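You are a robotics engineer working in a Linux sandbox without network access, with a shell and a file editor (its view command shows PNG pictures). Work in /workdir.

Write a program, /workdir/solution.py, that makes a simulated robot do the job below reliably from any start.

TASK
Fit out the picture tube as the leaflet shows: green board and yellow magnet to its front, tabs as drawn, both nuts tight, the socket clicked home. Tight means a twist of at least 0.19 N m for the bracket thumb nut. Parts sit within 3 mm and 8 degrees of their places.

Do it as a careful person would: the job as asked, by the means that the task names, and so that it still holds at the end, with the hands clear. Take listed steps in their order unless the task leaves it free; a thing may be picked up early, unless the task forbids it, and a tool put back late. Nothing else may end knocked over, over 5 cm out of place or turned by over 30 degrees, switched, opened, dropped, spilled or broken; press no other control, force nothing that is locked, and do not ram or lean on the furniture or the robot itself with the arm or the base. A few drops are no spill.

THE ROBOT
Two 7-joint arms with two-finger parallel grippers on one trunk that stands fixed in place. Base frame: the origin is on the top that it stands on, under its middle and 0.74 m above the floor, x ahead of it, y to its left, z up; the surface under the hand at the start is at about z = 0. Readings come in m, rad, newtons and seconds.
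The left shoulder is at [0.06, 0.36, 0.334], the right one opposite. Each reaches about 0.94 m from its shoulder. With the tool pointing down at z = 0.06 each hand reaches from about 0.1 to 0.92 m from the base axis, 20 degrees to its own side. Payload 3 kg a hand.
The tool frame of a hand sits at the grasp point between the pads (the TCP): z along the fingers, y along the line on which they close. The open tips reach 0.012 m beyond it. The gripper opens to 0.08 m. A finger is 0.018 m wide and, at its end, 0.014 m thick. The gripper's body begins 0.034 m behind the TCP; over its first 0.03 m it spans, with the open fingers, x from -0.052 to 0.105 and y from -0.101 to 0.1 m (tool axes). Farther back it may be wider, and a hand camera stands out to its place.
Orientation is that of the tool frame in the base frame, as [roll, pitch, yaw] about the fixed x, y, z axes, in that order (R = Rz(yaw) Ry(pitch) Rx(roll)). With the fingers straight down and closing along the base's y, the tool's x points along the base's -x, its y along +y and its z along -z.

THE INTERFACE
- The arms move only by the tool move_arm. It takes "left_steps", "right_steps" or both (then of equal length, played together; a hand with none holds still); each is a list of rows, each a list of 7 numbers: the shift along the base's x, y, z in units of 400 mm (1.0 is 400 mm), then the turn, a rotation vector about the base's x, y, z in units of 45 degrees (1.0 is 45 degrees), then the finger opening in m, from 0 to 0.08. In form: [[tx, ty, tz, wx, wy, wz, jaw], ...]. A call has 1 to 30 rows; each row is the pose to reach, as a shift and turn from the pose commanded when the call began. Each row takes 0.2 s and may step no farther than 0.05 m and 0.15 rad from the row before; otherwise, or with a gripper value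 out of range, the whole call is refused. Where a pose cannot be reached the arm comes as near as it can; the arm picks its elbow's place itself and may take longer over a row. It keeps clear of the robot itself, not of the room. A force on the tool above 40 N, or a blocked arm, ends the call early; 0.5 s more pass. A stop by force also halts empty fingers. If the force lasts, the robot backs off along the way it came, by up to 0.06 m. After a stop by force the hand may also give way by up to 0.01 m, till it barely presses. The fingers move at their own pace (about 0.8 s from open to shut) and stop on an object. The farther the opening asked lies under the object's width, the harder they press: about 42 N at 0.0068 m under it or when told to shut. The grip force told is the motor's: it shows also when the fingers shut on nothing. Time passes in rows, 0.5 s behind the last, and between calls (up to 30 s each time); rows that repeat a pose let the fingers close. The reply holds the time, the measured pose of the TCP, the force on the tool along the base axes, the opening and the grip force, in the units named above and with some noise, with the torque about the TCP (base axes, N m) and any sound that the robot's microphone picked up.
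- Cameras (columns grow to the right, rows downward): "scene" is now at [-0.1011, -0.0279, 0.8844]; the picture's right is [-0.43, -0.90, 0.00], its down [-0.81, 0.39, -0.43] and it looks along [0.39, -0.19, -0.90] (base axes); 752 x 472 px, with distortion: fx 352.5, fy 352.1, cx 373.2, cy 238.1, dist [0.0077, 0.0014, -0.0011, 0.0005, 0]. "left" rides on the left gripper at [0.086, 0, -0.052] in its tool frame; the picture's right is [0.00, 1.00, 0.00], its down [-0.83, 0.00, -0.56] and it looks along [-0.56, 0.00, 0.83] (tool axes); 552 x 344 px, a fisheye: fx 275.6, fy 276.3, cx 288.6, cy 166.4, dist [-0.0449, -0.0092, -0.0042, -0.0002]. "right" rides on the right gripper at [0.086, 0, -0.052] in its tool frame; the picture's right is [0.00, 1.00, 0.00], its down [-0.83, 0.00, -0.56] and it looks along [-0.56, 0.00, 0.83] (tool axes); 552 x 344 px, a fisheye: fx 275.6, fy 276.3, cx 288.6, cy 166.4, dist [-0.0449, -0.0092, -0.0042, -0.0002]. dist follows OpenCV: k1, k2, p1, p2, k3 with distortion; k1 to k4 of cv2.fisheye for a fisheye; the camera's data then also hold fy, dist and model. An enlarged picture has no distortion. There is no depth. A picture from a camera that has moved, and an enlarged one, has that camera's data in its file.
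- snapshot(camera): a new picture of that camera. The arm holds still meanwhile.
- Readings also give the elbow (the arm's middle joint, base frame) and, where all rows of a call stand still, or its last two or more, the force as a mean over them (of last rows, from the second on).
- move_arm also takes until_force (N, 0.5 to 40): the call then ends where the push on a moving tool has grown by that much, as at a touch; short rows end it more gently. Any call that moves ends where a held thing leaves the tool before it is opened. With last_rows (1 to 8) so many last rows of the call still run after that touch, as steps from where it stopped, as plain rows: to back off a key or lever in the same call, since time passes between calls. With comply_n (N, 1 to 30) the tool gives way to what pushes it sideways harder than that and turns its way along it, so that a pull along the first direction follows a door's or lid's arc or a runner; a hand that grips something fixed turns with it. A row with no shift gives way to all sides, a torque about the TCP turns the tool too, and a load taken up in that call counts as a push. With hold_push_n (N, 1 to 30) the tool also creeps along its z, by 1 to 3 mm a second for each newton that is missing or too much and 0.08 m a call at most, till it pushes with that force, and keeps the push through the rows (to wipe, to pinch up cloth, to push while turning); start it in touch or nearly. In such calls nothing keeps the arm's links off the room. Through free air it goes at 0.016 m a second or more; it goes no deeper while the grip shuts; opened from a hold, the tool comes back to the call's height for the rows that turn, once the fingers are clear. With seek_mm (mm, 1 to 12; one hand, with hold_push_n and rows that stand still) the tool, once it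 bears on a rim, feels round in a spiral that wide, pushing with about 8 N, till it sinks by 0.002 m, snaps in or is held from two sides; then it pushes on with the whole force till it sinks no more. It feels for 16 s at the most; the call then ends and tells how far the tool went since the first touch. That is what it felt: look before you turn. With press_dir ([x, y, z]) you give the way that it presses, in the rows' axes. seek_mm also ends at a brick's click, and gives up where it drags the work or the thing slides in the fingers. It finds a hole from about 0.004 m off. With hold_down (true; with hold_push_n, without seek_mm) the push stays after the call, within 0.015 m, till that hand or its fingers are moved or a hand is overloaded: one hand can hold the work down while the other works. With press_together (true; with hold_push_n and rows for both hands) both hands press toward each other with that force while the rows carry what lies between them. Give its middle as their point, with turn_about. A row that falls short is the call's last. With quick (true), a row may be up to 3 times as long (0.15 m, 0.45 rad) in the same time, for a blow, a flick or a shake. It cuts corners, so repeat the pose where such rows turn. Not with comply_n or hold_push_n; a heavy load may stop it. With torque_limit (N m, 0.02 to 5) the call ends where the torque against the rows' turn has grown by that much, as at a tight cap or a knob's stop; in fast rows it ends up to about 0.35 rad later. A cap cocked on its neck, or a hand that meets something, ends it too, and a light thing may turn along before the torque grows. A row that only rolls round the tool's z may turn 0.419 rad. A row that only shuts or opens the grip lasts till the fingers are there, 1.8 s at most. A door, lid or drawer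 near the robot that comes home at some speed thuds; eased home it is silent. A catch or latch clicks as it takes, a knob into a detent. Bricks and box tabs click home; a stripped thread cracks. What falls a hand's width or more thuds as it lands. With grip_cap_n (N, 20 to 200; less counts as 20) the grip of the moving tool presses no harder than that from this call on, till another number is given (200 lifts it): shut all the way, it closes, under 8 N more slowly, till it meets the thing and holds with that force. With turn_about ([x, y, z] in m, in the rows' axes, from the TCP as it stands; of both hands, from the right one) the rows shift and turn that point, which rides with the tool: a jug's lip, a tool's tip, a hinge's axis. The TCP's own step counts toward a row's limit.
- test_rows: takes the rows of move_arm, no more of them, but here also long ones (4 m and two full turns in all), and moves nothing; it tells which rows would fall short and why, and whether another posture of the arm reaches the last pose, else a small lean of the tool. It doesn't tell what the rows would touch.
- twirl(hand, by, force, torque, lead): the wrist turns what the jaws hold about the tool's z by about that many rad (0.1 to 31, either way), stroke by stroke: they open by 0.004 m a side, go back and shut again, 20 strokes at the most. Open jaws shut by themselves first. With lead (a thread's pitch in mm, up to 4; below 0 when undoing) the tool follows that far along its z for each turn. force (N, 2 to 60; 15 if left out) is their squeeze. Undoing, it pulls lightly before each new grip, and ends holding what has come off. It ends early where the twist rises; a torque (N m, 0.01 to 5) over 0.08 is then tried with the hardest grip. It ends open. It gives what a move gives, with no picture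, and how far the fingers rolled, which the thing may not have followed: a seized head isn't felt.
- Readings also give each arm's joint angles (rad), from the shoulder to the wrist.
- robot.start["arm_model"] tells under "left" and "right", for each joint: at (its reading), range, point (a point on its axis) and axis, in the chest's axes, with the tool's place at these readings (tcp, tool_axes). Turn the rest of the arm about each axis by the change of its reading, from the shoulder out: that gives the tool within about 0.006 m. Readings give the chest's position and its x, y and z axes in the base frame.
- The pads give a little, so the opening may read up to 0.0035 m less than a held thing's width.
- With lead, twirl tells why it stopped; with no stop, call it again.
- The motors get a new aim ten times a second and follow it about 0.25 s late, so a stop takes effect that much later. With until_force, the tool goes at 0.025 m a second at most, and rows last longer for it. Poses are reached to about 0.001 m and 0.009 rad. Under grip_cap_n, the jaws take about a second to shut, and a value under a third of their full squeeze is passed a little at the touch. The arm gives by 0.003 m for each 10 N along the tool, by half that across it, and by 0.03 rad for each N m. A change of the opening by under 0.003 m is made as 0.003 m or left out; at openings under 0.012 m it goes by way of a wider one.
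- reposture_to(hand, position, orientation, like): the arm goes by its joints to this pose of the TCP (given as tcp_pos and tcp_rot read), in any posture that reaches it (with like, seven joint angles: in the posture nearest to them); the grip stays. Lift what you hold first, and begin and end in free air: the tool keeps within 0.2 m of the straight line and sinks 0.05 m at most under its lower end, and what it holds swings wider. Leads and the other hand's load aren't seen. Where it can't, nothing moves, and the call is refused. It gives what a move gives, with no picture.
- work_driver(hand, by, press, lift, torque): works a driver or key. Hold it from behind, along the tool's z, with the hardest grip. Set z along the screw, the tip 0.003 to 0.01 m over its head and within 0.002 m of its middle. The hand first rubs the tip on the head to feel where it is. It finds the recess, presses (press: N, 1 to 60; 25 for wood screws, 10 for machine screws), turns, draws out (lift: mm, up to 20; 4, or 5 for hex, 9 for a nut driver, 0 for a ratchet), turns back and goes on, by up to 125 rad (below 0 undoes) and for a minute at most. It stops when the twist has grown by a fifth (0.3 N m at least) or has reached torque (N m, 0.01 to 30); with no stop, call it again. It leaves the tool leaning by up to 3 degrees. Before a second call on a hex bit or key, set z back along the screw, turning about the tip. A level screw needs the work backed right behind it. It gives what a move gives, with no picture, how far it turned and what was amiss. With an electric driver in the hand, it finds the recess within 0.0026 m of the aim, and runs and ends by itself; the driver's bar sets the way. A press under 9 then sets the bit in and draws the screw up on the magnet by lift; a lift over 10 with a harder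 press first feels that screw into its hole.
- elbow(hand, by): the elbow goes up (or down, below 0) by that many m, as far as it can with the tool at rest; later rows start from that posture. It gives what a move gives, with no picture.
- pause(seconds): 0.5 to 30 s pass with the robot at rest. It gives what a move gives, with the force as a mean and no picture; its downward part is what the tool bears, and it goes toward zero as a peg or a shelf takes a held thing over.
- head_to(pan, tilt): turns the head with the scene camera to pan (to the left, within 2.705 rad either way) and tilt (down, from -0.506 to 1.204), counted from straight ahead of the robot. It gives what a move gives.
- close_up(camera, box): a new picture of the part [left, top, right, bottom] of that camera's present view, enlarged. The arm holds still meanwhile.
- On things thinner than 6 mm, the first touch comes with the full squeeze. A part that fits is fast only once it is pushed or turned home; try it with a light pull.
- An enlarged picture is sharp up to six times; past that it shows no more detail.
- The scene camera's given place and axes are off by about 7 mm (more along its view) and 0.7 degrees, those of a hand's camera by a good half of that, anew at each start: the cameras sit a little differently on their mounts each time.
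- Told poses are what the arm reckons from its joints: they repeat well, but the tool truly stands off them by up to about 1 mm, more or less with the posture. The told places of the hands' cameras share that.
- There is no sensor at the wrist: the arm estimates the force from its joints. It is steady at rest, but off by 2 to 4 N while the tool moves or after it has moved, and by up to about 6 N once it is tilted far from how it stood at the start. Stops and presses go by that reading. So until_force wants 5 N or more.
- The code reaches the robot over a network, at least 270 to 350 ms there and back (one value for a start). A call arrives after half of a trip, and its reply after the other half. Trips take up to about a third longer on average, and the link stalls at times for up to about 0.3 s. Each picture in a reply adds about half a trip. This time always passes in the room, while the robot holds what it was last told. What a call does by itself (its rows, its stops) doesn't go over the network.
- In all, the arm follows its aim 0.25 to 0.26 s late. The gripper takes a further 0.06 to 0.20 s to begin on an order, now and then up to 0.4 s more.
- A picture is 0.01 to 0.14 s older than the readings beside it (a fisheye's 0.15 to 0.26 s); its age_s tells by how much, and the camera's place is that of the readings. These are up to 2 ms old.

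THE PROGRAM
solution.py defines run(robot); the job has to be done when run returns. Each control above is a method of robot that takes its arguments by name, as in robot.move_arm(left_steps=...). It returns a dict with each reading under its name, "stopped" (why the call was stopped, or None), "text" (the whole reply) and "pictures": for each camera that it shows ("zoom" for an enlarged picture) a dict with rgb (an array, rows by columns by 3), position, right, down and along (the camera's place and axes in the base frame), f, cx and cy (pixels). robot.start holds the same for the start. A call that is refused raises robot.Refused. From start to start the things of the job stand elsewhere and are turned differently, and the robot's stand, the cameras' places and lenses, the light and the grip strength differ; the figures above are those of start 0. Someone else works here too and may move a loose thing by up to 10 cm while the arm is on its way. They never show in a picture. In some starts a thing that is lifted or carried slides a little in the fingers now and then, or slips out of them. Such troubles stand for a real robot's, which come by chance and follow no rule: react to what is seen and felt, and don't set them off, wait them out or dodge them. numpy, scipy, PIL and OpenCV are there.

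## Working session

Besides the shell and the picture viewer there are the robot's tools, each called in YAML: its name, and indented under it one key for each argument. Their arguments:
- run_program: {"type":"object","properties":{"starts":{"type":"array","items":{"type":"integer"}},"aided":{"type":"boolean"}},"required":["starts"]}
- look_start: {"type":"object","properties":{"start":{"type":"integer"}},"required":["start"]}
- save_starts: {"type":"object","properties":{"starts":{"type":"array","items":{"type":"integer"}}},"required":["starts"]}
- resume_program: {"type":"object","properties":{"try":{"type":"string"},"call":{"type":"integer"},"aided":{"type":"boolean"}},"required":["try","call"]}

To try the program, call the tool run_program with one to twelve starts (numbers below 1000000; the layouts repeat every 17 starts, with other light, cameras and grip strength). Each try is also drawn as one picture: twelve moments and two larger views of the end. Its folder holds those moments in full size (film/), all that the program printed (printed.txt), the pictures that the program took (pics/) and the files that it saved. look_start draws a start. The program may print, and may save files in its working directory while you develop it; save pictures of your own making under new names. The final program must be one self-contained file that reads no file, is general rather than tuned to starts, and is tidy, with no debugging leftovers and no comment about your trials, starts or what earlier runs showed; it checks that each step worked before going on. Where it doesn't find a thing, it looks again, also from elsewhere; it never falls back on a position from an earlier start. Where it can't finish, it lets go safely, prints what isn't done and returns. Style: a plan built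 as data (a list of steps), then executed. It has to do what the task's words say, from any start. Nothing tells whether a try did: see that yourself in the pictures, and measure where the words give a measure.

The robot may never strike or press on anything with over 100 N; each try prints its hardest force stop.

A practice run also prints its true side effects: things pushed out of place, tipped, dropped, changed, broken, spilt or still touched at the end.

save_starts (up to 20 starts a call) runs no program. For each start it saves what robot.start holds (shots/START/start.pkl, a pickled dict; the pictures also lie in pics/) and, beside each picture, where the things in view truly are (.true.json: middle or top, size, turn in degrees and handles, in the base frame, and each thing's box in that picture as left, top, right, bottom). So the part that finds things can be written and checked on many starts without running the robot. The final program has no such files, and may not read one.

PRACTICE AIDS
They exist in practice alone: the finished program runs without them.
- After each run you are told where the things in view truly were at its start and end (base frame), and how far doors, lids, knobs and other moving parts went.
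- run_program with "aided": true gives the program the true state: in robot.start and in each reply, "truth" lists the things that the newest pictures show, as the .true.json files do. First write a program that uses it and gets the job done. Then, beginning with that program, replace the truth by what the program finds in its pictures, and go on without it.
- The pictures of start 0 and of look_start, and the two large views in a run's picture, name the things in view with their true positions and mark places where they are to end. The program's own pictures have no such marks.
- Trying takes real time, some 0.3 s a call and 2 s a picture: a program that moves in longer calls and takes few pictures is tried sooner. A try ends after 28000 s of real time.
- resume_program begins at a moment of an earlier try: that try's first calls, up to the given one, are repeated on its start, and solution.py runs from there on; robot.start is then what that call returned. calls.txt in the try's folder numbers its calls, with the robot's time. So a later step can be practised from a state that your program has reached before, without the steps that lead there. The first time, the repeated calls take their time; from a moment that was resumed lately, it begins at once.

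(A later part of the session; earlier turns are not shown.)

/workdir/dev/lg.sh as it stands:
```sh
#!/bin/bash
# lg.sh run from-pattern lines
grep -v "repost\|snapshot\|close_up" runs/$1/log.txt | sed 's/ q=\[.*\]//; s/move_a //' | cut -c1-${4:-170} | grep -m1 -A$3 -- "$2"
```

run_program:
  starts: [0,2,3,5,6,7,9,11,12,14,16,1]
  aided: true

```text
start 0: the program ran to its end; ended at 1095 s after 498 calls; force stops 0; side effects: none; picture: runs/042_start0/film.png
truly, at the start (base frame, m): rubber cushion ring middle [0.406, -0.335, 0.004], turned 113.0 degrees; deflection yoke middle [0.171, -0.202, 0.016], turned -148.0 degrees; yoke bracket middle [0.315, -0.539, 0.017], turned 4.0 degrees; red centring ring middle [0.4, -0.429, 0.004], turned -141.0 degrees; blue centring ring middle [0.391, -0.087, 0.004], turned -178.0 degrees; focus magnet middle [0.29, -0.191, 0.007], turned -97.0 degrees; ion trap middle [0.351, -0.161, 0.005], turned -19.0 degrees; bracket thumb nut middle [0.157, -0.523, 0.007], turned -157.0 degrees; bracket thumb nut middle [0.291, -0.635, 0.007], turned -96.0 degrees; neck socket middle [0.364, -0.63, 0.009], turned -165.0 degrees; picture tube middle [0.257, -0.4, 0.086], turned -90.0 degrees; bracket rest middle [0.315, -0.539, 0.007], turned -86.0 degrees; picture tube leaflet middle [0.595, -0.362, 0.133], turned -99.0 degrees; turret leaflet middle [0.564, 0.23, 0.133], turned -90.0 degrees; tall glass tube middle [0.229, -0.698, 0.053], turned -90.0 degrees; detent star middle [0.32, 0.01, 0.006], turned -90.0 degrees
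truly, at the end (base frame, m): rubber cushion ring middle [0.256, -0.4, 0.072], turned -13.0 degrees; deflection yoke middle [0.255, -0.399, 0.092], turned -90.0 degrees; yoke bracket middle [0.256, -0.4, 0.111], turned 90.0 degrees; red centring ring middle [0.251, -0.395, 0.117], turned -134.0 degrees; blue centring ring middle [0.252, -0.406, 0.125], turned -42.0 degrees; focus magnet middle [0.256, -0.4, 0.136], turned -87.0 degrees; ion trap middle [0.251, -0.4, 0.148], turned -90.0 degrees; bracket thumb nut middle [0.257, -0.466, 0.12], turned -99.0 degrees; bracket thumb nut middle [0.256, -0.334, 0.12], turned -147.0 degrees; neck socket middle [0.256, -0.4, 0.173], turned 135.0 degrees; picture tube middle [0.256, -0.4, 0.086], turned -90.0 degrees; green channel strip middle [0.324, 0.39, 0.039], turned -90.0 degrees; brown channel strip middle [0.324, 0.35, 0.039], turned -90.0 degrees; bracket rest middle [0.314, -0.539, 0.007], turned -86.0 degrees; white channel strip middle [0.274, 0.39, 0.039], turned -90.0 degrees; red channel strip middle [0.274, 0.35, 0.039], turned -90.0 degrees
find the parts: not seen: neck socket
tighten a bracket thumb nut: row 1 steps farther than a row can; nothing moved
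The picture tube is fitted out.

start 2: the program ran to its end; ended at 985 s after 458 calls; force stops 0; side effects: none; picture: runs/042_start2/film.png
truly, at the start (base frame, m): rubber cushion ring middle [0.378, -0.391, 0.004], turned -2.0 degrees; deflection yoke middle [0.328, -0.3, 0.016], turned -166.0 degrees; yoke bracket middle [0.229, -0.592, 0.017], turned 1.0 degrees; red centring ring middle [0.274, -0.22, 0.004], turned 91.0 degrees; blue centring ring middle [0.333, -0.135, 0.004], turned 161.0 degrees; focus magnet middle [0.178, -0.274, 0.007], turned -73.0 degrees; ion trap middle [0.354, -0.478, 0.005], turned 49.0 degrees; bracket thumb nut middle [0.136, -0.655, 0.007], turned -100.0 degrees; bracket thumb nut middle [0.367, -0.535, 0.007], turned -90.0 degrees; neck socket middle [0.398, -0.674, 0.009], turned -108.0 degrees; picture tube leaflet middle [0.559, -0.512, 0.133], turned -94.0 degrees; picture tube middle [0.257, -0.45, 0.086], turned -90.0 degrees; bracket rest middle [0.229, -0.592, 0.007], turned -89.0 degrees; turret leaflet middle [0.564, 0.18, 0.133], turned -90.0 degrees; tall glass tube middle [0.229, -0.748, 0.053], turned -90.0 degrees; yellow coil can middle [0.177, -0.748, 0.037], turned -90.0 degrees
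truly, at the end (base frame, m): rubber cushion ring middle [0.256, -0.449, 0.072], turned -145.0 degrees; deflection yoke middle [0.256, -0.45, 0.092], turned -97.0 degrees; yoke bracket middle [0.257, -0.449, 0.111], turned 90.0 degrees; red centring ring middle [0.251, -0.444, 0.117], turned -139.0 degrees; blue centring ring middle [0.251, -0.455, 0.125], turned -43.0 degrees; focus magnet middle [0.256, -0.45, 0.136], turned -122.0 degrees; ion trap middle [0.25, -0.449, 0.148], turned -91.0 degrees; bracket thumb nut middle [0.256, -0.515, 0.12], turned 87.0 degrees; bracket thumb nut middle [0.257, -0.383, 0.12], turned -66.0 degrees; neck socket middle [0.256, -0.449, 0.173], turned 45.0 degrees; picture tube middle [0.256, -0.449, 0.086], turned -90.0 degrees; green channel strip middle [0.324, 0.34, 0.039], turned -90.0 degrees; brown channel strip middle [0.324, 0.3, 0.039], turned -90.0 degrees; bracket rest middle [0.229, -0.592, 0.007], turned -89.0 degrees; white channel strip middle [0.274, 0.34, 0.039], turned -90.0 degrees; red channel strip middle [0.274, 0.3, 0.039], turned -90.0 degrees
The picture tube is fitted out.

start 3: the program ran to its end; ended at 934 s after 448 calls; force stops 0; side effects: none; picture: runs/042_start3/film.png
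truly, at the start (base frame, m): rubber cushion ring middle [0.195, -0.255, 0.004], turned -76.0 degrees; deflection yoke middle [0.393, -0.436, 0.016], turned 155.0 degrees; yoke bracket middle [0.28, -0.535, 0.017], turned 0.0 degrees; red centring ring middle [0.059, -0.113, 0.004], turned -63.0 degrees; blue centring ring middle [0.426, -0.275, 0.004], turned -93.0 degrees; focus magnet middle [0.246, -0.079, 0.007], turned -59.0 degrees; ion trap middle [0.345, -0.148, 0.005], turned 108.0 degrees; bracket thumb nut middle [0.226, -0.591, 0.007], turned -68.0 degrees; bracket thumb nut middle [0.159, -0.621, 0.007], turned -60.0 degrees; neck socket middle [0.405, -0.545, 0.009], turned -57.0 degrees; picture tube leaflet middle [0.602, -0.439, 0.133], turned -94.0 degrees; tall glass tube middle [0.229, -0.698, 0.053], turned -90.0 degrees; bracket rest middle [0.28, -0.535, 0.007], turned -90.0 degrees; picture tube middle [0.257, -0.4, 0.086], turned -90.0 degrees; turret leaflet middle [0.564, 0.23, 0.133], turned -90.0 degrees; black metal tube middle [0.229, -0.748, 0.036], turned -90.0 degrees
truly, at the end (base frame, m): deflection yoke middle [0.255, -0.401, 0.092], turned -90.0 degrees; yoke bracket middle [0.256, -0.401, 0.111], turned -90.0 degrees; red centring ring middle [0.251, -0.395, 0.117], turned -136.0 degrees; blue centring ring middle [0.252, -0.405, 0.125], turned -42.0 degrees; focus magnet middle [0.256, -0.401, 0.136], turned -55.0 degrees; ion trap middle [0.251, -0.401, 0.148], turned -90.0 degrees; bracket thumb nut middle [0.256, -0.466, 0.12], turned -164.0 degrees; bracket thumb nut middle [0.257, -0.334, 0.12], turned 117.0 degrees; neck socket middle [0.257, -0.4, 0.173], turned 45.0 degrees; picture tube middle [0.257, -0.4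, 0.086], turned -90.0 degrees; green channel strip middle [0.324, 0.39, 0.039], turned -90.0 degrees; brown channel strip middle [0.324, 0.35, 0.039], turned -90.0 degrees; bracket rest middle [0.28, -0.535, 0.007], turned -90.0 degrees; white channel strip middle [0.274, 0.39, 0.039], turned -90.0 degrees; red channel strip middle [0.274, 0.35, 0.039], turned -90.0 degrees; turret leaflet middle [0.564, 0.23, 0.133], turned -90.0 degrees
tighten a bracket thumb nut: row 1 steps farther than a row can; nothing moved
tighten a bracket thumb nut: the nut isn't on its stud
The picture tube is fitted out.

start 5: the program ran to its end; ended at 1010 s after 472 calls; force stops 0; side effects: none; picture: runs/042_start5/film.png
truly, at the start (base frame, m): rubber cushion ring middle [0.083, 0.009, 0.004], turned -99.0 degrees; deflection yoke middle [0.13, -0.474, 0.016], turned -32.0 degrees; yoke bracket middle [0.358, -0.482, 0.017], turned 9.0 degrees; red centring ring middle [0.338, -0.142, 0.004], turned -62.0 degrees; blue centring ring middle [0.388, -0.379, 0.004], turned 103.0 degrees; focus magnet middle [0.237, -0.066, 0.007], turned -99.0 degrees; ion trap middle [0.284, -0.233, 0.005], turned -119.0 degrees; bracket thumb nut middle [0.204, -0.482, 0.007], turned -112.0 degrees; bracket thumb nut middle [0.246, -0.548, 0.007], turned -89.0 degrees; neck socket middle [0.404, -0.564, 0.009], turned -65.0 degrees; bracket rest middle [0.358, -0.482, 0.007], turned -81.0 degrees; picture tube middle [0.257, -0.35, 0.086], turned -90.0 degrees; tall glass tube middle [0.229, -0.648, 0.053], turned -90.0 degrees; picture tube leaflet middle [0.587, -0.298, 0.133], turned -81.0 degrees; yellow coil can middle [0.177, -0.648, 0.037], turned -90.0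 degrees; black metal tube middle [0.229, -0.698, 0.036], turned -90.0 degrees
truly, at the end (base frame, m): deflection yoke middle [0.256, -0.351, 0.092], turned -89.0 degrees; yoke bracket middle [0.257, -0.35, 0.111], turned 90.0 degrees; red centring ring middle [0.252, -0.346, 0.117], turned -138.0 degrees; blue centring ring middle [0.252, -0.356, 0.125], turned -42.0 degrees; focus magnet middle [0.257, -0.35, 0.136], turned -162.0 degrees; ion trap middle [0.252, -0.351, 0.148], turned -90.0 degrees; bracket thumb nut middle [0.257, -0.417, 0.12], turned -105.0 degrees; bracket thumb nut middle [0.257, -0.285, 0.12], turned 150.0 degrees; neck socket middle [0.257, -0.351, 0.173], turned -91.0 degrees; picture tube middle [0.257, -0.351, 0.086], turned -90.0 degrees; brown channel strip middle [0.324, 0.4, 0.039], turned -90.0 degrees; turret leaflet middle [0.564, 0.28, 0.133], turned -90.0 degrees; green channel strip middle [0.324, 0.44, 0.039], turned -90.0 degrees; red channel strip middle [0.274, 0.4, 0.039], turned -90.0 degrees; bracket rest middle [0.358, -0.482, 0.007], turned -81.0 degrees; white channel strip middle [0.274, 0.44, 0.039], turned -90.0 degrees
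The picture tube is fitted out.

start 6: the program ran to its end; ended at 532 s after 283 calls; force stops 0; side effects: none; picture: runs/042_start6/film.png
truly, at the start (base frame, m): rubber cushion ring middle [0.382, -0.399, 0.004], turned -21.0 degrees; deflection yoke middle [0.118, -0.239, 0.016], turned 33.0 degrees; yoke bracket middle [0.306, -0.526, 0.017], turned -2.0 degrees; red centring ring middle [0.083, -0.477, 0.004], turned -103.0 degrees; blue centring ring middle [0.338, -0.216, 0.004], turned 5.0 degrees; focus magnet middle [0.24, -0.237, 0.007], turned -15.0 degrees; ion trap middle [0.415, -0.271, 0.005], turned -50.0 degrees; bracket thumb nut middle [0.186, -0.525, 0.007], turned -98.0 degrees; bracket thumb nut middle [0.169, -0.584, 0.007], turned 66.0 degrees; neck socket middle [0.332, -0.622, 0.009], turned -147.0 degrees; tube shield middle [0.073, -0.748, 0.043], turned -90.0 degrees; miniature tube middle [0.125, -0.748, 0.035], turned -90.0 degrees; tube shield middle [0.125, -0.698, 0.043], turned -90.0 degrees; miniature tube middle [0.073, -0.698, 0.035], turned -90.0 degrees; fluted knob middle [0.021, -0.748, 0.025], turned -90.0 degrees; red metal tube middle [0.177, -0.748, 0.036], turned -90.0 degrees
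truly, at the end (base frame, m): rubber cushion ring middle [0.257, -0.4, 0.072], turned 170.0 degrees; deflection yoke middle [0.256, -0.4, 0.092], turned -87.0 degrees; yoke bracket middle [0.257, -0.4, 0.111], turned 90.0 degrees; red centring ring middle [0.083, -0.477, 0.004], turned -103.0 degrees; blue centring ring middle [0.338, -0.216, 0.004], turned 5.0 degrees; focus magnet middle [0.24, -0.237, 0.007], turned -15.0 degrees; ion trap middle [0.415, -0.271, 0.005], turned -50.0 degrees; bracket thumb nut middle [0.148, -0.437, 0.007], turned -82.0 degrees; bracket thumb nut middle [0.257, -0.466, 0.126], turned -63.0 degrees; picture tube middle [0.257, -0.4, 0.086], turned -90.0 degrees; bracket rest middle [0.305, -0.526, 0.007], turned -92.0 degrees; miniature tube middle [0.073, -0.698, 0.035], turned -90.0 degrees; left tube block middle [0.125, -0.723, 0.008], turned -90.0 degrees; fluted knob middle [0.021, -0.698, 0.025], turned -90.0 degrees; miniature tube middle [0.125, -0.748, 0.035], turned -90.0 degrees; tube shield middle [0.073, -0.748, 0.043], turned -90.0 degrees
fit the bracket thumb nut: the bracket thumb nut isn't where it was
fit the bracket thumb nut: the arm can't take the bracket thumb nut
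fit the bracket thumb nut: the arm can't get there
fit the bracket thumb nut: the arm can't take the bracket thumb nut
fit the bracket thumb nut: the arm can't take the bracket thumb nut
fit the bracket thumb nut: the arm can't take the bracket thumb nut
Not done: fit the bracket thumb nut; tighten a bracket thumb nut; tighten a bracket thumb nut; fit the red centring ring; fit the blue centring ring; fit the focus magnet; fit the ion trap; fit the neck socket; take the hand clear

start 7: the program ran to its end; ended at 1120 s after 503 calls; force stops 0; side effects: none; picture: runs/042_start7/film.png
truly, at the start (base frame, m): rubber cushion ring middle [0.169, -0.179, 0.004], turned 70.0 degrees; deflection yoke middle [0.381, -0.324, 0.016], turned 122.0 degrees; yoke bracket middle [0.28, -0.485, 0.017], turned 3.0 degrees; red centring ring middle [0.284, -0.072, 0.004], turned 180.0 degrees; blue centring ring middle [0.352, -0.031, 0.004], turned 162.0 degrees; focus magnet middle [0.225, -0.087, 0.007], turned -78.0 degrees; ion trap middle [0.381, -0.16, 0.005], turned 165.0 degrees; bracket thumb nut middle [0.196, -0.554, 0.007], turned 15.0 degrees; neck socket middle [0.361, -0.548, 0.009], turned -91.0 degrees; picture tube leaflet middle [0.558, -0.398, 0.133], turned -82.0 degrees; turret leaflet middle [0.564, 0.28, 0.133], turned -90.0 degrees; bracket rest middle [0.28, -0.485, 0.007], turned -87.0 degrees; detent star middle [0.32, 0.06, 0.006], turned -90.0 degrees; picture tube middle [0.257, -0.35, 0.086], turned -90.0 degrees; tall glass tube middle [0.229, -0.648, 0.053], turned -90.0 degrees; retaining plate middle [0.31, 0.145, 0.007], turned -90.0 degrees
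truly, at the end (base frame, m): deflection yoke middle [0.256, -0.35, 0.092], turned -92.0 degrees; yoke bracket middle [0.257, -0.35, 0.111], turned 89.0 degrees; red centring ring middle [0.251, -0.345, 0.117], turned -137.0 degrees; blue centring ring middle [0.252, -0.356, 0.125], turned -43.0 degrees; focus magnet middle [0.256, -0.351, 0.136], turned -115.0 degrees; ion trap middle [0.251, -0.351, 0.148], turned -91.0 degrees; bracket thumb nut middle [0.258, -0.284, 0.12], turned -45.0 degrees; bracket thumb nut middle [0.256, -0.416, 0.12], turned -67.0 degrees; neck socket middle [0.257, -0.35, 0.173], turned 179.0 degrees; picture tube middle [0.257, -0.35, 0.086], turned -91.0 degrees; brown channel strip middle [0.324, 0.4, 0.039], turned -90.0 degrees; turret leaflet middle [0.564, 0.28, 0.133], turned -90.0 degrees; green channel strip middle [0.324, 0.44, 0.039], turned -90.0 degrees; bracket rest middle [0.275, -0.49, 0.007], turned -94.0 degrees; red channel strip middle [0.274, 0.4, 0.039], turned -90.0 degrees; white channel strip middle [0.274, 0.44, 0.039], turned -90.0 degrees
fit the bracket thumb nut: the bracket thumb nut isn't in the hand
tighten a bracket thumb nut: row 1 steps farther than a row can; nothing moved
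tighten a bracket thumb nut: row 1 steps farther than a row can; nothing moved
The picture tube is fitted out.

start 9: the program ran to its end; ended at 359 s after 183 calls; force stops 0; side effects: none; picture: runs/042_start9/film.png
truly, at the start (base frame, m): rubber cushion ring middle [0.117, -0.044, 0.004], turned 128.0 degrees; deflection yoke middle [0.272, -0.212, 0.016], turned 73.0 degrees; yoke bracket middle [0.35, -0.484, 0.017], turned 13.0 degrees; red centring ring middle [0.375, -0.24, 0.004], turned 98.0 degrees; blue centring ring middle [0.183, -0.198, 0.004], turned 128.0 degrees; focus magnet middle [0.261, -0.136, 0.007], turned -96.0 degrees; ion trap middle [0.355, -0.161, 0.005], turned 87.0 degrees; bracket thumb nut middle [0.205, -0.553, 0.007], turned -107.0 degrees; bracket thumb nut middle [0.257, -0.571, 0.007], turned -87.0 degrees; neck socket middle [0.235, -0.5, 0.009], turned 95.0 degrees; bracket rest middle [0.35, -0.484, 0.007], turned -77.0 degrees; tall glass tube middle [0.229, -0.648, 0.053], turned -90.0 degrees; picture tube leaflet middle [0.588, -0.283, 0.133], turned -88.0 degrees; picture tube middle [0.257, -0.35, 0.086], turned -90.0 degrees; yellow coil can middle [0.177, -0.648, 0.037], turned -90.0 degrees; black metal tube middle [0.229, -0.698, 0.036], turned -90.0 degrees
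truly, at the end (base frame, m): deflection yoke middle [0.257, -0.351, 0.092], turned -85.0 degrees; yoke bracket middle [0.256, -0.351, 0.111], turned 90.0 degrees; red centring ring middle [0.375, -0.24, 0.004], turned 98.0 degrees; blue centring ring middle [0.183, -0.198, 0.004], turned 128.0 degrees; focus magnet middle [0.261, -0.136, 0.007], turned -96.0 degrees; ion trap middle [0.355, -0.161, 0.005], turned 87.0 degrees; bracket thumb nut middle [0.272, -0.541, 0.013], turned -174.0 degrees; bracket thumb nut middle [0.257, -0.416, 0.126], turned -123.0 degrees; neck socket middle [0.235, -0.5, 0.009], turned 95.0 degrees; chassis leaflet middle [0.413, -0.915, 0.133], turned -90.0 degrees; receiver chassis middle [0.11, -0.915, 0.054], turned -90.0 degrees; black metal tube middle [0.229, -0.698, 0.036], turned -90.0 degrees; brown channel strip middle [0.324, 0.4, 0.039], turned -90.0 degrees; turret leaflet middle [0.564, 0.28, 0.133], turned -90.0 degrees; red metal tube middle [0.177, -0.698, 0.036], turned -90.0 degrees; green channel strip middle [0.324, 0.44, 0.039], turned -90.0 degrees
fit the bracket thumb nut: stopped (right hand): the held thing left the tool; the commanded pose is now the measured one
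fit the bracket thumb nut: the arm can't take the bracket thumb nut
fit the bracket thumb nut: the arm can't take the bracket thumb nut
fit the bracket thumb nut: the arm can't take the bracket thumb nut
fit the bracket thumb nut: the arm can't take the bracket thumb nut
Not done: fit the bracket thumb nut; tighten a bracket thumb nut; tighten a bracket thumb nut; fit the red centring ring; fit the blue centring ring; fit the focus magnet; fit the ion trap; fit the neck socket; take the hand clear

start 11: the program ran to its end; ended at 711 s after 318 calls; force stops 0; side effects: none; picture: runs/042_start11/film.png
truly, at the start (base frame, m): rubber cushion ring middle [0.157, -0.099, 0.004], turned 14.0 degrees; deflection yoke middle [0.397, -0.2, 0.016], turned 121.0 degrees; yoke bracket middle [0.249, -0.482, 0.017], turned -4.0 degrees; red centring ring middle [0.405, -0.385, 0.004], turned 57.0 degrees; blue centring ring middle [0.417, -0.097, 0.004], turned 31.0 degrees; focus magnet middle [0.275, -0.047, 0.007], turned -100.0 degrees; ion trap middle [0.186, -0.036, 0.005], turned -62.0 degrees; bracket thumb nut middle [0.167, -0.555, 0.007], turned -102.0 degrees; bracket thumb nut middle [0.238, -0.57, 0.007], turned -74.0 degrees; neck socket middle [0.379, -0.446, 0.009], turned -141.0 degrees; bracket rest middle [0.249, -0.482, 0.007], turned -94.0 degrees; tall glass tube middle [0.229, -0.648, 0.053], turned -90.0 degrees; picture tube middle [0.257, -0.35, 0.086], turned -90.0 degrees; yellow coil can middle [0.177, -0.648, 0.037], turned -90.0 degrees; black metal tube middle [0.229, -0.698, 0.036], turned -90.0 degrees; picture tube leaflet middle [0.587, -0.318, 0.133], turned -92.0 degrees
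truly, at the end (base frame, m): rubber cushion ring middle [0.258, -0.351, 0.072], turned -21.0 degrees; deflection yoke middle [0.257, -0.351, 0.092], turned -91.0 degrees; yoke bracket middle [0.258, -0.351, 0.111], turned 90.0 degrees; red centring ring middle [0.405, -0.385, 0.004], turned 57.0 degrees; blue centring ring middle [0.417, -0.097, 0.004], turned 31.0 degrees; focus magnet middle [0.275, -0.047, 0.007], turned -100.0 degrees; ion trap middle [0.186, -0.036, 0.005], turned -62.0 degrees; bracket thumb nut middle [0.258, -0.285, 0.123], turned 127.0 degrees; bracket thumb nut middle [0.257, -0.417, 0.12], turned -145.0 degrees; neck socket middle [0.379, -0.446, 0.009], turned -141.0 degrees; picture tube middle [0.257, -0.351, 0.086], turned -90.0 degrees; bracket rest middle [0.249, -0.482, 0.007], turned -94.0 degrees; channel knob middle [0.24, 0.045, 0.01], turned -90.0 degrees; detent star middle [0.32, 0.06, 0.006], turned -90.0 degrees; picture tube leaflet middle [0.587, -0.318, 0.133], turned -92.0 degrees; nylon collar middle [0.25, 0.105, 0.005], turned -90.0 degrees
tighten a bracket thumb nut: row 1 steps farther than a row can; nothing moved
tighten a bracket thumb nut: the nut isn't on its stud
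tighten a bracket thumb nut: the nut isn't on its stud
tighten a bracket thumb nut: the nut isn't on its stud
tighten a bracket thumb nut: the nut isn't on its stud
Not done: tighten a bracket thumb nut; fit the red centring ring; fit the blue centring ring; fit the focus magnet; fit the ion trap; fit the neck socket; take the hand clear

start 12: the program ran to its end; ended at 488 s after 243 calls; force stops 0; side effects: none; picture: runs/042_start12/film.png
truly, at the start (base frame, m): rubber cushion ring middle [0.402, -0.352, 0.004], turned 114.0 degrees; deflection yoke middle [0.132, -0.493, 0.016], turned 146.0 degrees; yoke bracket middle [0.276, -0.472, 0.017], turned 3.0 degrees; red centring ring middle [0.4, -0.195, 0.004], turned 91.0 degrees; blue centring ring middle [0.05, -0.19, 0.004], turned -170.0 degrees; focus magnet middle [0.276, -0.097, 0.007], turned -62.0 degrees; ion trap middle [0.295, -0.177, 0.005], turned 54.0 degrees; bracket thumb nut middle [0.221, -0.571, 0.007], turned -96.0 degrees; bracket thumb nut middle [0.415, -0.474, 0.007], turned 105.0 degrees; neck socket middle [0.302, -0.573, 0.009], turned -59.0 degrees; picture tube leaflet middle [0.592, -0.467, 0.133], turned -98.0 degrees; detent star middle [0.32, 0.06, 0.006], turned -90.0 degrees; turret leaflet middle [0.564, 0.28, 0.133], turned -90.0 degrees; retaining plate middle [0.31, 0.145, 0.007], turned -90.0 degrees; channel knob middle [0.24, 0.045, 0.01], turned -90.0 degrees; bracket rest middle [0.276, -0.472, 0.007], turned -87.0 degrees
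truly, at the end (base frame, m): rubber cushion ring middle [0.258, -0.35, 0.072], turned 27.0 degrees; deflection yoke middle [0.257, -0.35, 0.092], turned -94.0 degrees; yoke bracket middle [0.257, -0.35, 0.111], turned 90.0 degrees; red centring ring middle [0.4, -0.195, 0.004], turned 91.0 degrees; blue centring ring middle [0.05, -0.19, 0.004], turned -170.0 degrees; focus magnet middle [0.276, -0.097, 0.007], turned -62.0 degrees; ion trap middle [0.295, -0.177, 0.005], turned 54.0 degrees; bracket thumb nut middle [0.257, -0.284, 0.126], turned -115.0 degrees; bracket thumb nut middle [0.257, -0.416, 0.124], turned 115.0 degrees; neck socket middle [0.302, -0.573, 0.009], turned -59.0 degrees; bracket rest middle [0.276, -0.472, 0.007], turned -87.0 degrees; picture tube middle [0.257, -0.35, 0.086], turned -90.0 degrees; tall glass tube middle [0.229, -0.648, 0.053], turned -90.0 degrees; yellow coil can middle [0.177, -0.648, 0.037], turned -90.0 degrees; tube shield middle [0.125, -0.648, 0.043], turned -90.0 degrees; red metal tube middle [0.177, -0.698, 0.036], turned -90.0 degrees
tighten a bracket thumb nut: row 1 steps farther than a row can; nothing moved
tighten a bracket thumb nut: row 1 steps farther than a row can; nothing moved
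tighten a bracket thumb nut: the nut isn't on its stud
tighten a bracket thumb nut: the nut isn't on its stud
tighten a bracket thumb nut: the nut isn't on its stud
Not done: tighten a bracket thumb nut; tighten a bracket thumb nut; fit the red centring ring; fit the blue centring ring; fit the focus magnet; fit the ion trap; fit the neck socket; take the hand clear

start 14: the program ran to its end; ended at 1184 s after 532 calls; force stops 0; side effects: none; picture: runs/042_start14/film.png
truly, at the start (base frame, m): rubber cushion ring middle [0.32, -0.191, 0.004], turned -84.0 degrees; deflection yoke middle [0.127, -0.498, 0.016], turned -137.0 degrees; yoke bracket middle [0.264, -0.482, 0.017], turned 4.0 degrees; red centring ring middle [0.401, -0.335, 0.004], turned 107.0 degrees; blue centring ring middle [0.239, -0.03, 0.004], turned 87.0 degrees; focus magnet middle [0.24, -0.173, 0.007], turned 122.0 degrees; ion trap middle [0.404, -0.216, 0.005], turned -153.0 degrees; bracket thumb nut middle [0.227, -0.541, 0.007], turned 167.0 degrees; bracket thumb nut middle [0.38, -0.485, 0.007], turned -116.0 degrees; neck socket middle [0.294, -0.592, 0.009], turned -66.0 degrees; tube shield middle [0.073, -0.698, 0.043], turned -90.0 degrees; miniature tube middle [0.125, -0.698, 0.035], turned -90.0 degrees; fluted knob middle [0.021, -0.698, 0.025], turned -90.0 degrees; tube shield middle [0.125, -0.648, 0.043], turned -90.0 degrees; red metal tube middle [0.177, -0.698, 0.036], turned -90.0 degrees; miniature tube middle [0.073, -0.648, 0.035], turned -90.0 degrees
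truly, at the end (base frame, m): rubber cushion ring middle [0.257, -0.348, 0.072], turned -137.0 degrees; deflection yoke middle [0.257, -0.348, 0.092], turned -87.0 degrees; yoke bracket middle [0.256, -0.349, 0.111], turned 89.0 degrees; red centring ring middle [0.252, -0.344, 0.117], turned -137.0 degrees; blue centring ring middle [0.253, -0.354, 0.125], turned -42.0 degrees; focus magnet middle [0.256, -0.348, 0.136], turned 70.0 degrees; ion trap middle [0.251, -0.348, 0.148], turned -91.0 degrees; bracket thumb nut middle [0.258, -0.283, 0.12], turned 119.0 degrees; bracket thumb nut middle [0.256, -0.415, 0.12], turned -34.0 degrees; neck socket middle [0.257, -0.349, 0.173], turned -91.0 degrees; picture tube middle [0.257, -0.349, 0.086], turned -91.0 degrees; brown channel strip middle [0.324, 0.4, 0.039], turned -90.0 degrees; turret leaflet middle [0.564, 0.28, 0.133], turned -90.0 degrees; bracket rest middle [0.264, -0.482, 0.007], turned -86.0 degrees; green channel strip middle [0.324, 0.44, 0.039], turned -90.0 degrees; red channel strip middle [0.274, 0.4, 0.039], turned -90.0 degrees
fit the deflection yoke: the deflection yoke isn't where it was
tighten a bracket thumb nut: row 1 steps farther than a row can; nothing moved
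The picture tube is fitted out.

start 16: the program ran to its end; ended at 821 s after 391 calls; force stops 0; side effects: none; picture: runs/042_start16/film.png
truly, at the start (base frame, m): rubber cushion ring middle [0.211, -0.224, 0.004], turned 96.0 degrees; deflection yoke middle [0.341, -0.207, 0.016], turned -11.0 degrees; yoke bracket middle [0.238, -0.492, 0.017], turned 1.0 degrees; red centring ring middle [0.087, -0.011, 0.004], turned -76.0 degrees; blue centring ring middle [0.137, -0.194, 0.004], turned 114.0 degrees; focus magnet middle [0.249, -0.037, 0.007], turned -99.0 degrees; ion trap middle [0.33, -0.124, 0.005], turned -153.0 degrees; bracket thumb nut middle [0.22, -0.572, 0.007], turned -60.0 degrees; bracket thumb nut middle [0.379, -0.442, 0.007], turned -87.0 degrees; neck socket middle [0.375, -0.579, 0.009], turned -58.0 degrees; picture tube leaflet middle [0.585, -0.355, 0.133], turned -92.0 degrees; tall glass tube middle [0.229, -0.648, 0.053], turned -90.0 degrees; bracket rest middle [0.238, -0.492, 0.007], turned -89.0 degrees; picture tube middle [0.257, -0.35, 0.086], turned -90.0 degrees; black metal tube middle [0.229, -0.698, 0.036], turned -90.0 degrees; turret leaflet middle [0.564, 0.28, 0.133], turned -90.0 degrees
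truly, at the end (base frame, m): rubber cushion ring middle [0.257, -0.35, 0.072], turned -16.0 degrees; deflection yoke middle [0.256, -0.35, 0.092], turned -90.0 degrees; yoke bracket middle [0.256, -0.35, 0.111], turned 90.0 degrees; red centring ring middle [0.252, -0.345, 0.117], turned -138.0 degrees; blue centring ring middle [0.252, -0.355, 0.125], turned -43.0 degrees; focus magnet middle [0.257, -0.35, 0.136], turned -97.0 degrees; ion trap middle [0.252, -0.35, 0.148], turned -90.0 degrees; bracket thumb nut middle [0.257, -0.284, 0.12], turned -107.0 degrees; bracket thumb nut middle [0.256, -0.416, 0.12], turned -106.0 degrees; neck socket middle [0.257, -0.35, 0.173], turned 180.0 degrees; picture tube middle [0.257, -0.35, 0.086], turned -90.0 degrees; brown channel strip middle [0.324, 0.4, 0.039], turned -90.0 degrees; turret leaflet middle [0.564, 0.28, 0.133], turned -90.0 degrees; green channel strip middle [0.324, 0.44, 0.039], turned -90.0 degrees; bracket rest middle [0.238, -0.492, 0.007], turned -89.0 degrees; red channel strip middle [0.274, 0.4, 0.039], turned -90.0 degrees
The picture tube is fitted out.

start 1: the program ran to its end; ended at 1260 s after 515 calls; force stops 0; side effects: none; picture: runs/042_start1/film.png
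truly, at the start (base frame, m): rubber cushion ring middle [0.097, -0.021, 0.004], turned -6.0 degrees; deflection yoke middle [0.066, -0.154, 0.016], turned -62.0 degrees; yoke bracket middle [0.271, -0.389, 0.017], turned -8.0 degrees; red centring ring middle [0.344, -0.07, 0.004], turned 168.0 degrees; blue centring ring middle [0.155, -0.15, 0.004], turned -177.0 degrees; focus magnet middle [0.214, -0.097, 0.007], turned -96.0 degrees; ion trap middle [0.288, 0.028, 0.005], turned -23.0 degrees; bracket thumb nut middle [0.179, -0.461, 0.007], turned -74.0 degrees; bracket thumb nut middle [0.286, -0.461, 0.007], turned -102.0 degrees; neck socket middle [0.378, -0.471, 0.009], turned -89.0 degrees; bracket rest middle [0.271, -0.389, 0.007], turned -98.0 degrees; picture tube middle [0.257, -0.25, 0.086], turned -90.0 degrees; tall glass tube middle [0.229, -0.548, 0.053], turned -90.0 degrees; picture tube leaflet middle [0.55, -0.211, 0.133], turned -101.0 degrees; yellow coil can middle [0.177, -0.548, 0.037], turned -90.0 degrees; black metal tube middle [0.229, -0.598, 0.036], turned -90.0 degrees
truly, at the end (base frame, m): deflection yoke middle [0.254, -0.245, 0.092], turned -93.0 degrees; yoke bracket middle [0.255, -0.245, 0.111], turned 86.0 degrees; red centring ring middle [0.344, -0.07, 0.004], turned 168.0 degrees; blue centring ring middle [0.155, -0.15, 0.004], turned -177.0 degrees; focus magnet middle [0.214, -0.097, 0.007], turned -96.0 degrees; ion trap middle [0.288, 0.028, 0.005], turned -23.0 degrees; bracket thumb nut middle [0.26, -0.179, 0.12], turned -65.0 degrees; bracket thumb nut middle [0.25, -0.311, 0.12], turned -150.0 degrees; neck socket middle [0.378, -0.471, 0.009], turned -89.0 degrees; picture tube middle [0.255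, -0.245, 0.086], turned -94.0 degrees; bracket rest middle [0.271, -0.389, 0.007], turned -98.0 degrees; picture tube leaflet middle [0.55, -0.211, 0.133], turned -101.0 degrees; channel knob middle [0.24, 0.145, 0.01], turned -90.0 degrees; detent star middle [0.32, 0.16, 0.006], turned -90.0 degrees; turret leaflet middle [0.564, 0.38, 0.133], turned -90.0 degrees; nylon collar middle [0.25, 0.205, 0.005], turned -90.0 degrees
tighten a bracket thumb nut: row 1 steps farther than a row can; nothing moved
tighten a bracket thumb nut: row 1 steps farther than a row can; nothing moved
tighten a bracket thumb nut: row 1 steps farther than a row can; nothing moved
tighten a bracket thumb nut: row 1 steps farther than a row can; nothing moved
tighten a bracket thumb nut: row 1 steps farther than a row can; nothing moved
tighten a bracket thumb nut: row 1 steps farther than a row can; nothing moved
Not done: tighten a bracket thumb nut; fit the red centring ring; fit the blue centring ring; fit the focus magnet; fit the ion trap; fit the neck socket; take the hand clear
```

```bash
cd /workdir; dev/lg.sh 042_start1 "turn_nut" 90 200
```

```text
turn_nut -0.7934477125282744
   #172 t=396 (1.6) p=[0.2574, -0.3159, 0.1354] w=0.0337 g=0 F=[-1.7, -1.1, 0.7] Tz=0.08 
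   #173 t=398 (5.8) p=[0.2573, -0.3161, 0.1354] w=0.0247 g=25 F=[-2.8, -1.9, 0.8] Tz=0.08 
   #174 t=400 (6.5) p=[0.257, -0.3163, 0.1351] w=0.0247 g=25 F=[-3.6, -3.7, 0.7] Tz=0.01 
   #175 t=402 (4.0) p=[0.257, -0.3163, 0.135] w=0.0337 g=0 F=[-0.1, -1.0, -0.4] Tz=0.08 
   #176 t=411 (14.7) p=[0.2565, -0.3162, 0.1351] w=0.0347 g=0 F=[-1.4, -1.2, 0.7] Tz=0.06 
   #177 t=412 (2.8) p=[0.2569, -0.316, 0.1351] w=0.0247 g=25 F=[0.1, 0.2, 0.5] Tz=0.07 
   #178 t=415 (7.6) p=[0.2572, -0.316, 0.1348] w=0.0247 g=25 F=[0.5, -0.7, -1.7] Tz=0.0 
   #179 t=417 (3.6) p=[0.2572, -0.3158, 0.1356] w=0.0347 g=0 F=[-0.5, -0.9, 1.0] Tz=0.04 
   #180 t=426 (14.4) p=[0.2567, -0.3162, 0.1351] w=0.0347 g=0 F=[-1.2, -1.9, 0.9] Tz=-0.06 
   #181 t=427 (2.2) p=[0.2569, -0.3159, 0.1352] w=0.0247 g=25 F=[-0.8, -1.6, 1.1] Tz=-0.06 
   #182 t=430 (9.0) p=[0.2571, -0.3159, 0.135] w=0.0247 g=25 F=[-0.5, -1.0, 0.9] Tz=0.15 
   #183 t=432 (2.8) p=[0.2571, -0.3159, 0.1349] w=0.0347 g=0 F=[-0.5, -0.9, 0.9] Tz=0.12 
   #184 t=440 (17.6) p=[0.2572, -0.3164, 0.1352] w=0.0347 g=0 F=[-0.1, -0.7, -0.1] Tz=0.03 
   #185 t=442 (4.9) p=[0.2572, -0.3166, 0.1351] w=0.0247 g=25 F=[1.1, -0.4, 0.3] Tz=-0.01 
   #186 t=444 (7.8) p=[0.2566, -0.3167, 0.1349] w=0.0247 g=25 F=[-3.5, -4.5, 0.7] Tz=0.19 
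   #187 t=446 (3.3) p=[0.2566, -0.3167, 0.1349] w=0.0347 g=0 F=[-0.7, -0.9, 0.4] Tz=0.18 
   #188 t=455 (15.5) p=[0.2572, -0.3167, 0.1348] w=0.0347 g=0 F=[-0.4, -0.1, 1.2] Tz=-0.04 
   #189 t=456 (3.6) p=[0.2573, -0.3166, 0.1348] w=0.0247 g=26 F=[0.4, 0.1, 1.4] Tz=-0.05 
   #190 t=459 (8.3) p=[0.2567, -0.3166, 0.1346] w=0.0247 g=25 F=[-0.7, 0.3, 2.0] Tz=0.04 
   #191 t=461 (2.6) p=[0.2566, -0.3165, 0.1352] w=0.0347 g=0 F=[-0.7, -0.8, 1.1] Tz=-0.05 
   #192 t=470 (17.0) p=[0.257, -0.3161, 0.1344] w=0.0347 g=0 F=[-1.8, -1.2, 1.4] Tz=0.0 
   #193 t=472 (4.8) p=[0.2569, -0.3162, 0.1344] w=0.0247 g=24 F=[-2.3, -1.8, 1.6] Tz=-0.02 
   #194 t=474 (4.9) p=[0.2572, -0.3161, 0.1342] w=0.0247 g=25 F=[0.3, -1.6, 1.4] Tz=-0.17 
   #195 t=475 (2.8) p=[0.2571, -0.3163, 0.1351] w=0.0347 g=0 F=[-0.8, -1.5, 0.6] Tz=-0.11 
   #196 t=484 (14.8) p=[0.2571, -0.3156, 0.1349] w=0.0345 g=0 F=[-1.5, -1.0, 0.6] Tz=-0.04 
   #197 t=486 (4.5) p=[0.2567, -0.3158, 0.1349] w=0.0244 g=25 F=[-2.9, -1.8, 2.7] Tz=0.02 
   #198 t=488 (7.2) p=[0.2576, -0.3159, 0.1346] w=0.0244 g=25 F=[0.1, 2.8, 0.6] Tz=0.08 
   #199 t=489 (3.4) p=[0.2571, -0.3167, 0.1346] w=0.0345 g=0 F=[-1.3, 0.2, 0.5] Tz=0.14 
   #200 t=498 (13.7) p=[0.2567, -0.3164, 0.1351] w=0.0345 g=0 F=[-1.2, -1.1, 1.4] Tz=0.02 
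   #201 t=500 (3.4) p=[0.2569, -0.3161, 0.1354] w=0.0244 g=24 F=[-0.8, -0.4, 1.5] Tz=0.07 
   #202 t=501 (4.7) p=[0.2577, -0.3162, 0.135] w=0.0244 g=25 F=[-0.9, -1.0, 1.1] Tz=0.09 
   #203 t=503 (3.2) p=[0.2568, -0.3156, 0.1351] w=0.0345 g=0 F=[-2.1, 0.1, 0.0] Tz=0.16 
   #204 t=511 (11.8) p=[0.2573, -0.3159, 0.1351] w=0.0345 g=0 F=[-0.8, -1.2, 0.2] Tz=0.07 
   #205 t=513 (3.1) p=[0.2571, -0.3161, 0.1352] w=0.0244 g=25 F=[-1.7, -3.1, 0.3] Tz=0.09 
   #206 t=516 (5.7) p=[0.2574, -0.3164, 0.1352] w=0.0248 g=25 F=[1.6, 0.7, 0.5] Tz=0.0 
   #207 t=517 (2.8) p=[0.2568, -0.3155, 0.1352] w=0.0338 g=0 F=[-0.9, -1.2, 1.1] Tz=0.02 
   #208 t=526 (11.0) p=[0.2575, -0.3158, 0.1346] w=0.0342 g=0 F=[-0.7, -1.5, -0.5] Tz=0.06 
   #209 t=527 (3.8) p=[0.257, -0.3163, 0.1346] w=0.0250 g=25 F=[-2.5, -4.5, -0.3] Tz=0.1 
   #210 t=529 (4.7) p=[0.2576, -0.316, 0.1349] w=0.0248 g=25 F=[-1.7, -0.3, 2.6] Tz=0.08 
   #211 t=531 (2.1) p=[0.2576, -0.316, 0.1349] w=0.0338 g=0 F=[-1.2, -0.9, 0.8] Tz=-0.07 
   #212 t=540 (11.8) p=[0.2576, -0.316, 0.1352] w=0.0343 g=0 F=[-0.9, -0.7, 0.9] Tz=-0.02 
   #213 t=541 (2.3) p=[0.2572, -0.3165, 0.1352] w=0.0250 g=25 F=[-2.9, -3.1, 0.8] Tz=0.0 
   #214 t=543 (4.1) p=[0.2572, -0.3165, 0.1351] w=0.0244 g=25 F=[-1.3, -1.2, 1.7] Tz=-0.05 stopped in row 5 (right hand): the torque grew by the amount asked; the commanded pose is now the measured on
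   #215 t=545 (2.9) p=[0.2572, -0.3165, 0.1351] w=0.0345 g=0 F=[-1.1, -0.7, 0.0] Tz=-0.09 
   #216 t=547 (1.7) p=[0.2581, -0.3162, 0.1353] w=0.0345 g=0 F=[-0.1, -0.6, 0.4] Tz=-0.05 
   #217 t=549 (2.4) p=[0.2574, -0.3169, 0.1355] w=0.0248 g=25 F=[-2.4, -3.4, 0.6] Tz=-0.01 
   #218 t=552 (7.5) p=[0.2576, -0.3162, 0.1334] w=0.0248 g=25 F=[-0.8, 0.6, 13.8] Tz=0.14 
   #219 t=555 (4.2) p=[0.2575, -0.3162, 0.1334] w=0.0337 g=0 F=[-0.4, -0.3, 0.3] Tz=0.04 
   #220 t=563 (11.3) p=[0.2576, -0.3169, 0.1313] w=0.0342 g=0 F=[-0.5, -1.4, -0.2] Tz=0.05 
   #221 t=565 (4.2) p=[0.2572, -0.3172, 0.1313] w=0.0250 g=25 F=[-1.3, -4.2, -0.1] Tz=-0.03 
   #222 t=567 (6.3) p=[0.2574, -0.3169, 0.1313] w=0.0248 g=26 F=[-1.8, -2.0, 0.9] Tz=-0.07 
   #223 t=568 (3.7) p=[0.2575, -0.3168, 0.1313] w=0.0338 g=0 F=[-1.2, -0.8, 0.8] Tz=-0.08 
   REFUSED move_arm row 1 steps farther than a row can; nothing moved []
   #224 t=570 (1.5) p=[0.2575, -0.3168, 0.1313] w=0.0419 g=0 F=[-1.2, -0.8, 0.8] Tz=-0.07 
   #225 t=572 (2.4) p=[0.2567, -0.3169, 0.1313] w=0.0419 g=0 F=[-1.3, -1.1, 0.2] Tz=0.09 
   #226 t=574 (1.6) p=[0.2566, -0.3652, 0.1352] w=0.0419 g=0 F=[-1.2, -1.1, 0.8] Tz=0.23 
PRINT tighten a bracket thumb nut: row 1 steps farther than a row can; nothing moved
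back_off
tighten bracket thumb nut1
visit_tube
gauge_tube
     fit gauge_tube share 0.77 (256.9 -251.4 -0.0) az 178.7 tilt 0.0
  -> tube (257.0 -251.4 0.0) az 178.7 tilt 0.0 truth ([0.258, -0.252, 0.086], -91.0)
   #232 t=585 (1.0) p=[0.2945, -0.2287, 0.2219] w=0.0419 g=0 F=[-1.1, -0.9, 1.4] Tz=-0.25 
   #237 t=598 (2.1) p=[0.2561, -0.3167, 0.1346] w=0.0419 g=0 F=[-0.3, -0.8, 1.1] Tz=0.09 
sight bracket thumb nut1 [0.12, 0.113]
     fit sight share 0.15 (255.4 -317.9 119.0) az 178.7 tilt 0.0
     fit sight share 0.66 (256.3 -317.5 113.0) az 178.7 tilt 0.0
  -> seen (256.3 -317.5 113.0) az 178.7 tilt 0.0 truth ([0.256, -0.318, 0.12], -146.0, 0)
   #239 t=601 (2.1) p=[0.2559, -0.3175, 0.1351] w=0.0419 g=0 F=[-2.1, -1.0, 0.7] Tz=0.1 
turn_nut -0.8136361758727544
   #240 t=603 (1.5) p=[0.2559, -0.3175, 0.135] w=0.0338 g=0 F=[-2.0, -1.0, 0.7] Tz=0.09 
   #241 t=604 (2.4) p=[0.2559, -0.3176, 0.135] w=0.0246 g=25 F=[-1.5, -1.0, 1.0] Tz=0.24 
   #242 t=606 (3.6) p=[0.2562, -0.3173, 0.1348] w=0.0244 g=26 F=[-2.0, -1.7, 1.9] Tz=0.01 stopped in row 4 (right hand): the torque grew by the amount asked; the commanded pose is now the measured one
   #243 t=608 (2.7) p=[0.2561, -0.3174, 0.1348] w=0.0345 g=0 F=[-2.1, -2.0, 1.8] Tz=0.0 
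   #244 t=610 (1.7) p=[0.2564, -0.317, 0.1351] w=0.0345 g=0 F=[-1.1, -1.0, 0.5] Tz=0.01 
   #245 t=612 (2.3) p=[0.2559, -0.3176, 0.1351] w=0.0246 g=25 F=[-2.5, -2.7, 1.1] Tz=0.11 
   #246 t=614 (5.5) p=[0.2563, -0.3179, 0.1336] w=0.0250 g=25 F=[0.7, -3.2, 0.4] Tz=-0.08 stopped in row 8 (right hand): the torque grew by the amount asked; the commanded pose is now the measured one
   #247 t=616 (2.0) p=[0.2564, -0.3179, 0.1336] w=0.0341 g=0 F=[-0.6, -1.4, 0.4] Tz=-0.12 
   #248 t=618 (1.5) p=[0.2563, -0.3173, 0.1348] w=0.0341 g=0 F=[-0.9, -1.5, 1.7] Tz=0.14 
   #249 t=620 (3.5) p=[0.2562, -0.3175, 0.1348] w=0.0246 g=25 F=[-1.3, -3.3, 1.3] Tz=0.05 
   #250 t=623 (5.8) p=[0.2569, -0.3178, 0.1334] w=0.0246 g=25 F=[-3.4, -1.4, 15.2] Tz=0.36 
   #251 t=625 (2.7) p=[0.2568, -0.3177, 0.1334] w=0.0346 g=0 F=[-1.2, -0.8, 1.3] Tz=0.02 
   #252 t=633 (10.0) p=[0.2562, -0.318, 0.1311] w=0.0342 g=0 F=[-1.4, -1.1, 1.2] Tz=0.2 
   #253 t=635 (2.4) p=[0.2559, -0.3183, 0.1312] w=0.0250 g=26 F=[-2.4, -2.6, 1.8] Tz=0.26 
   #254 t=637 (3.3) p=[0.2559, -0.3177, 0.131] w=0.0250 g=25 F=[-1.6, -2.4, 0.7] Tz=0.07 stopped in row 2 (right hand): the torque grew by the amount asked; the commanded pose is now the measured one
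   #255 t=638 (1.8) p=[0.2559, -0.3177, 0.131] w=0.0341 g=0 F=[-1.2, -1.3, 0.5] Tz=0.04 
   #256 t=640 (1.5) p=[0.256, -0.3178, 0.1355] w=0.0341 g=0 F=[-1.4, -1.5, 0.9] Tz=0.04 
   #257 t=642 (2.6) p=[0.2557, -0.3181, 0.1355] w=0.0246 g=26 F=[-3.4, -2.7, 1.8] Tz=0.15 
   #258 t=645 (5.6) p=[0.256, -0.3176, 0.1335] w=0.0244 g=25 F=[-0.6, -2.8, 0.6] Tz=0.05 stopped in row 7 (right hand): the torque grew by the amount asked; the commanded pose is now the measured one
```

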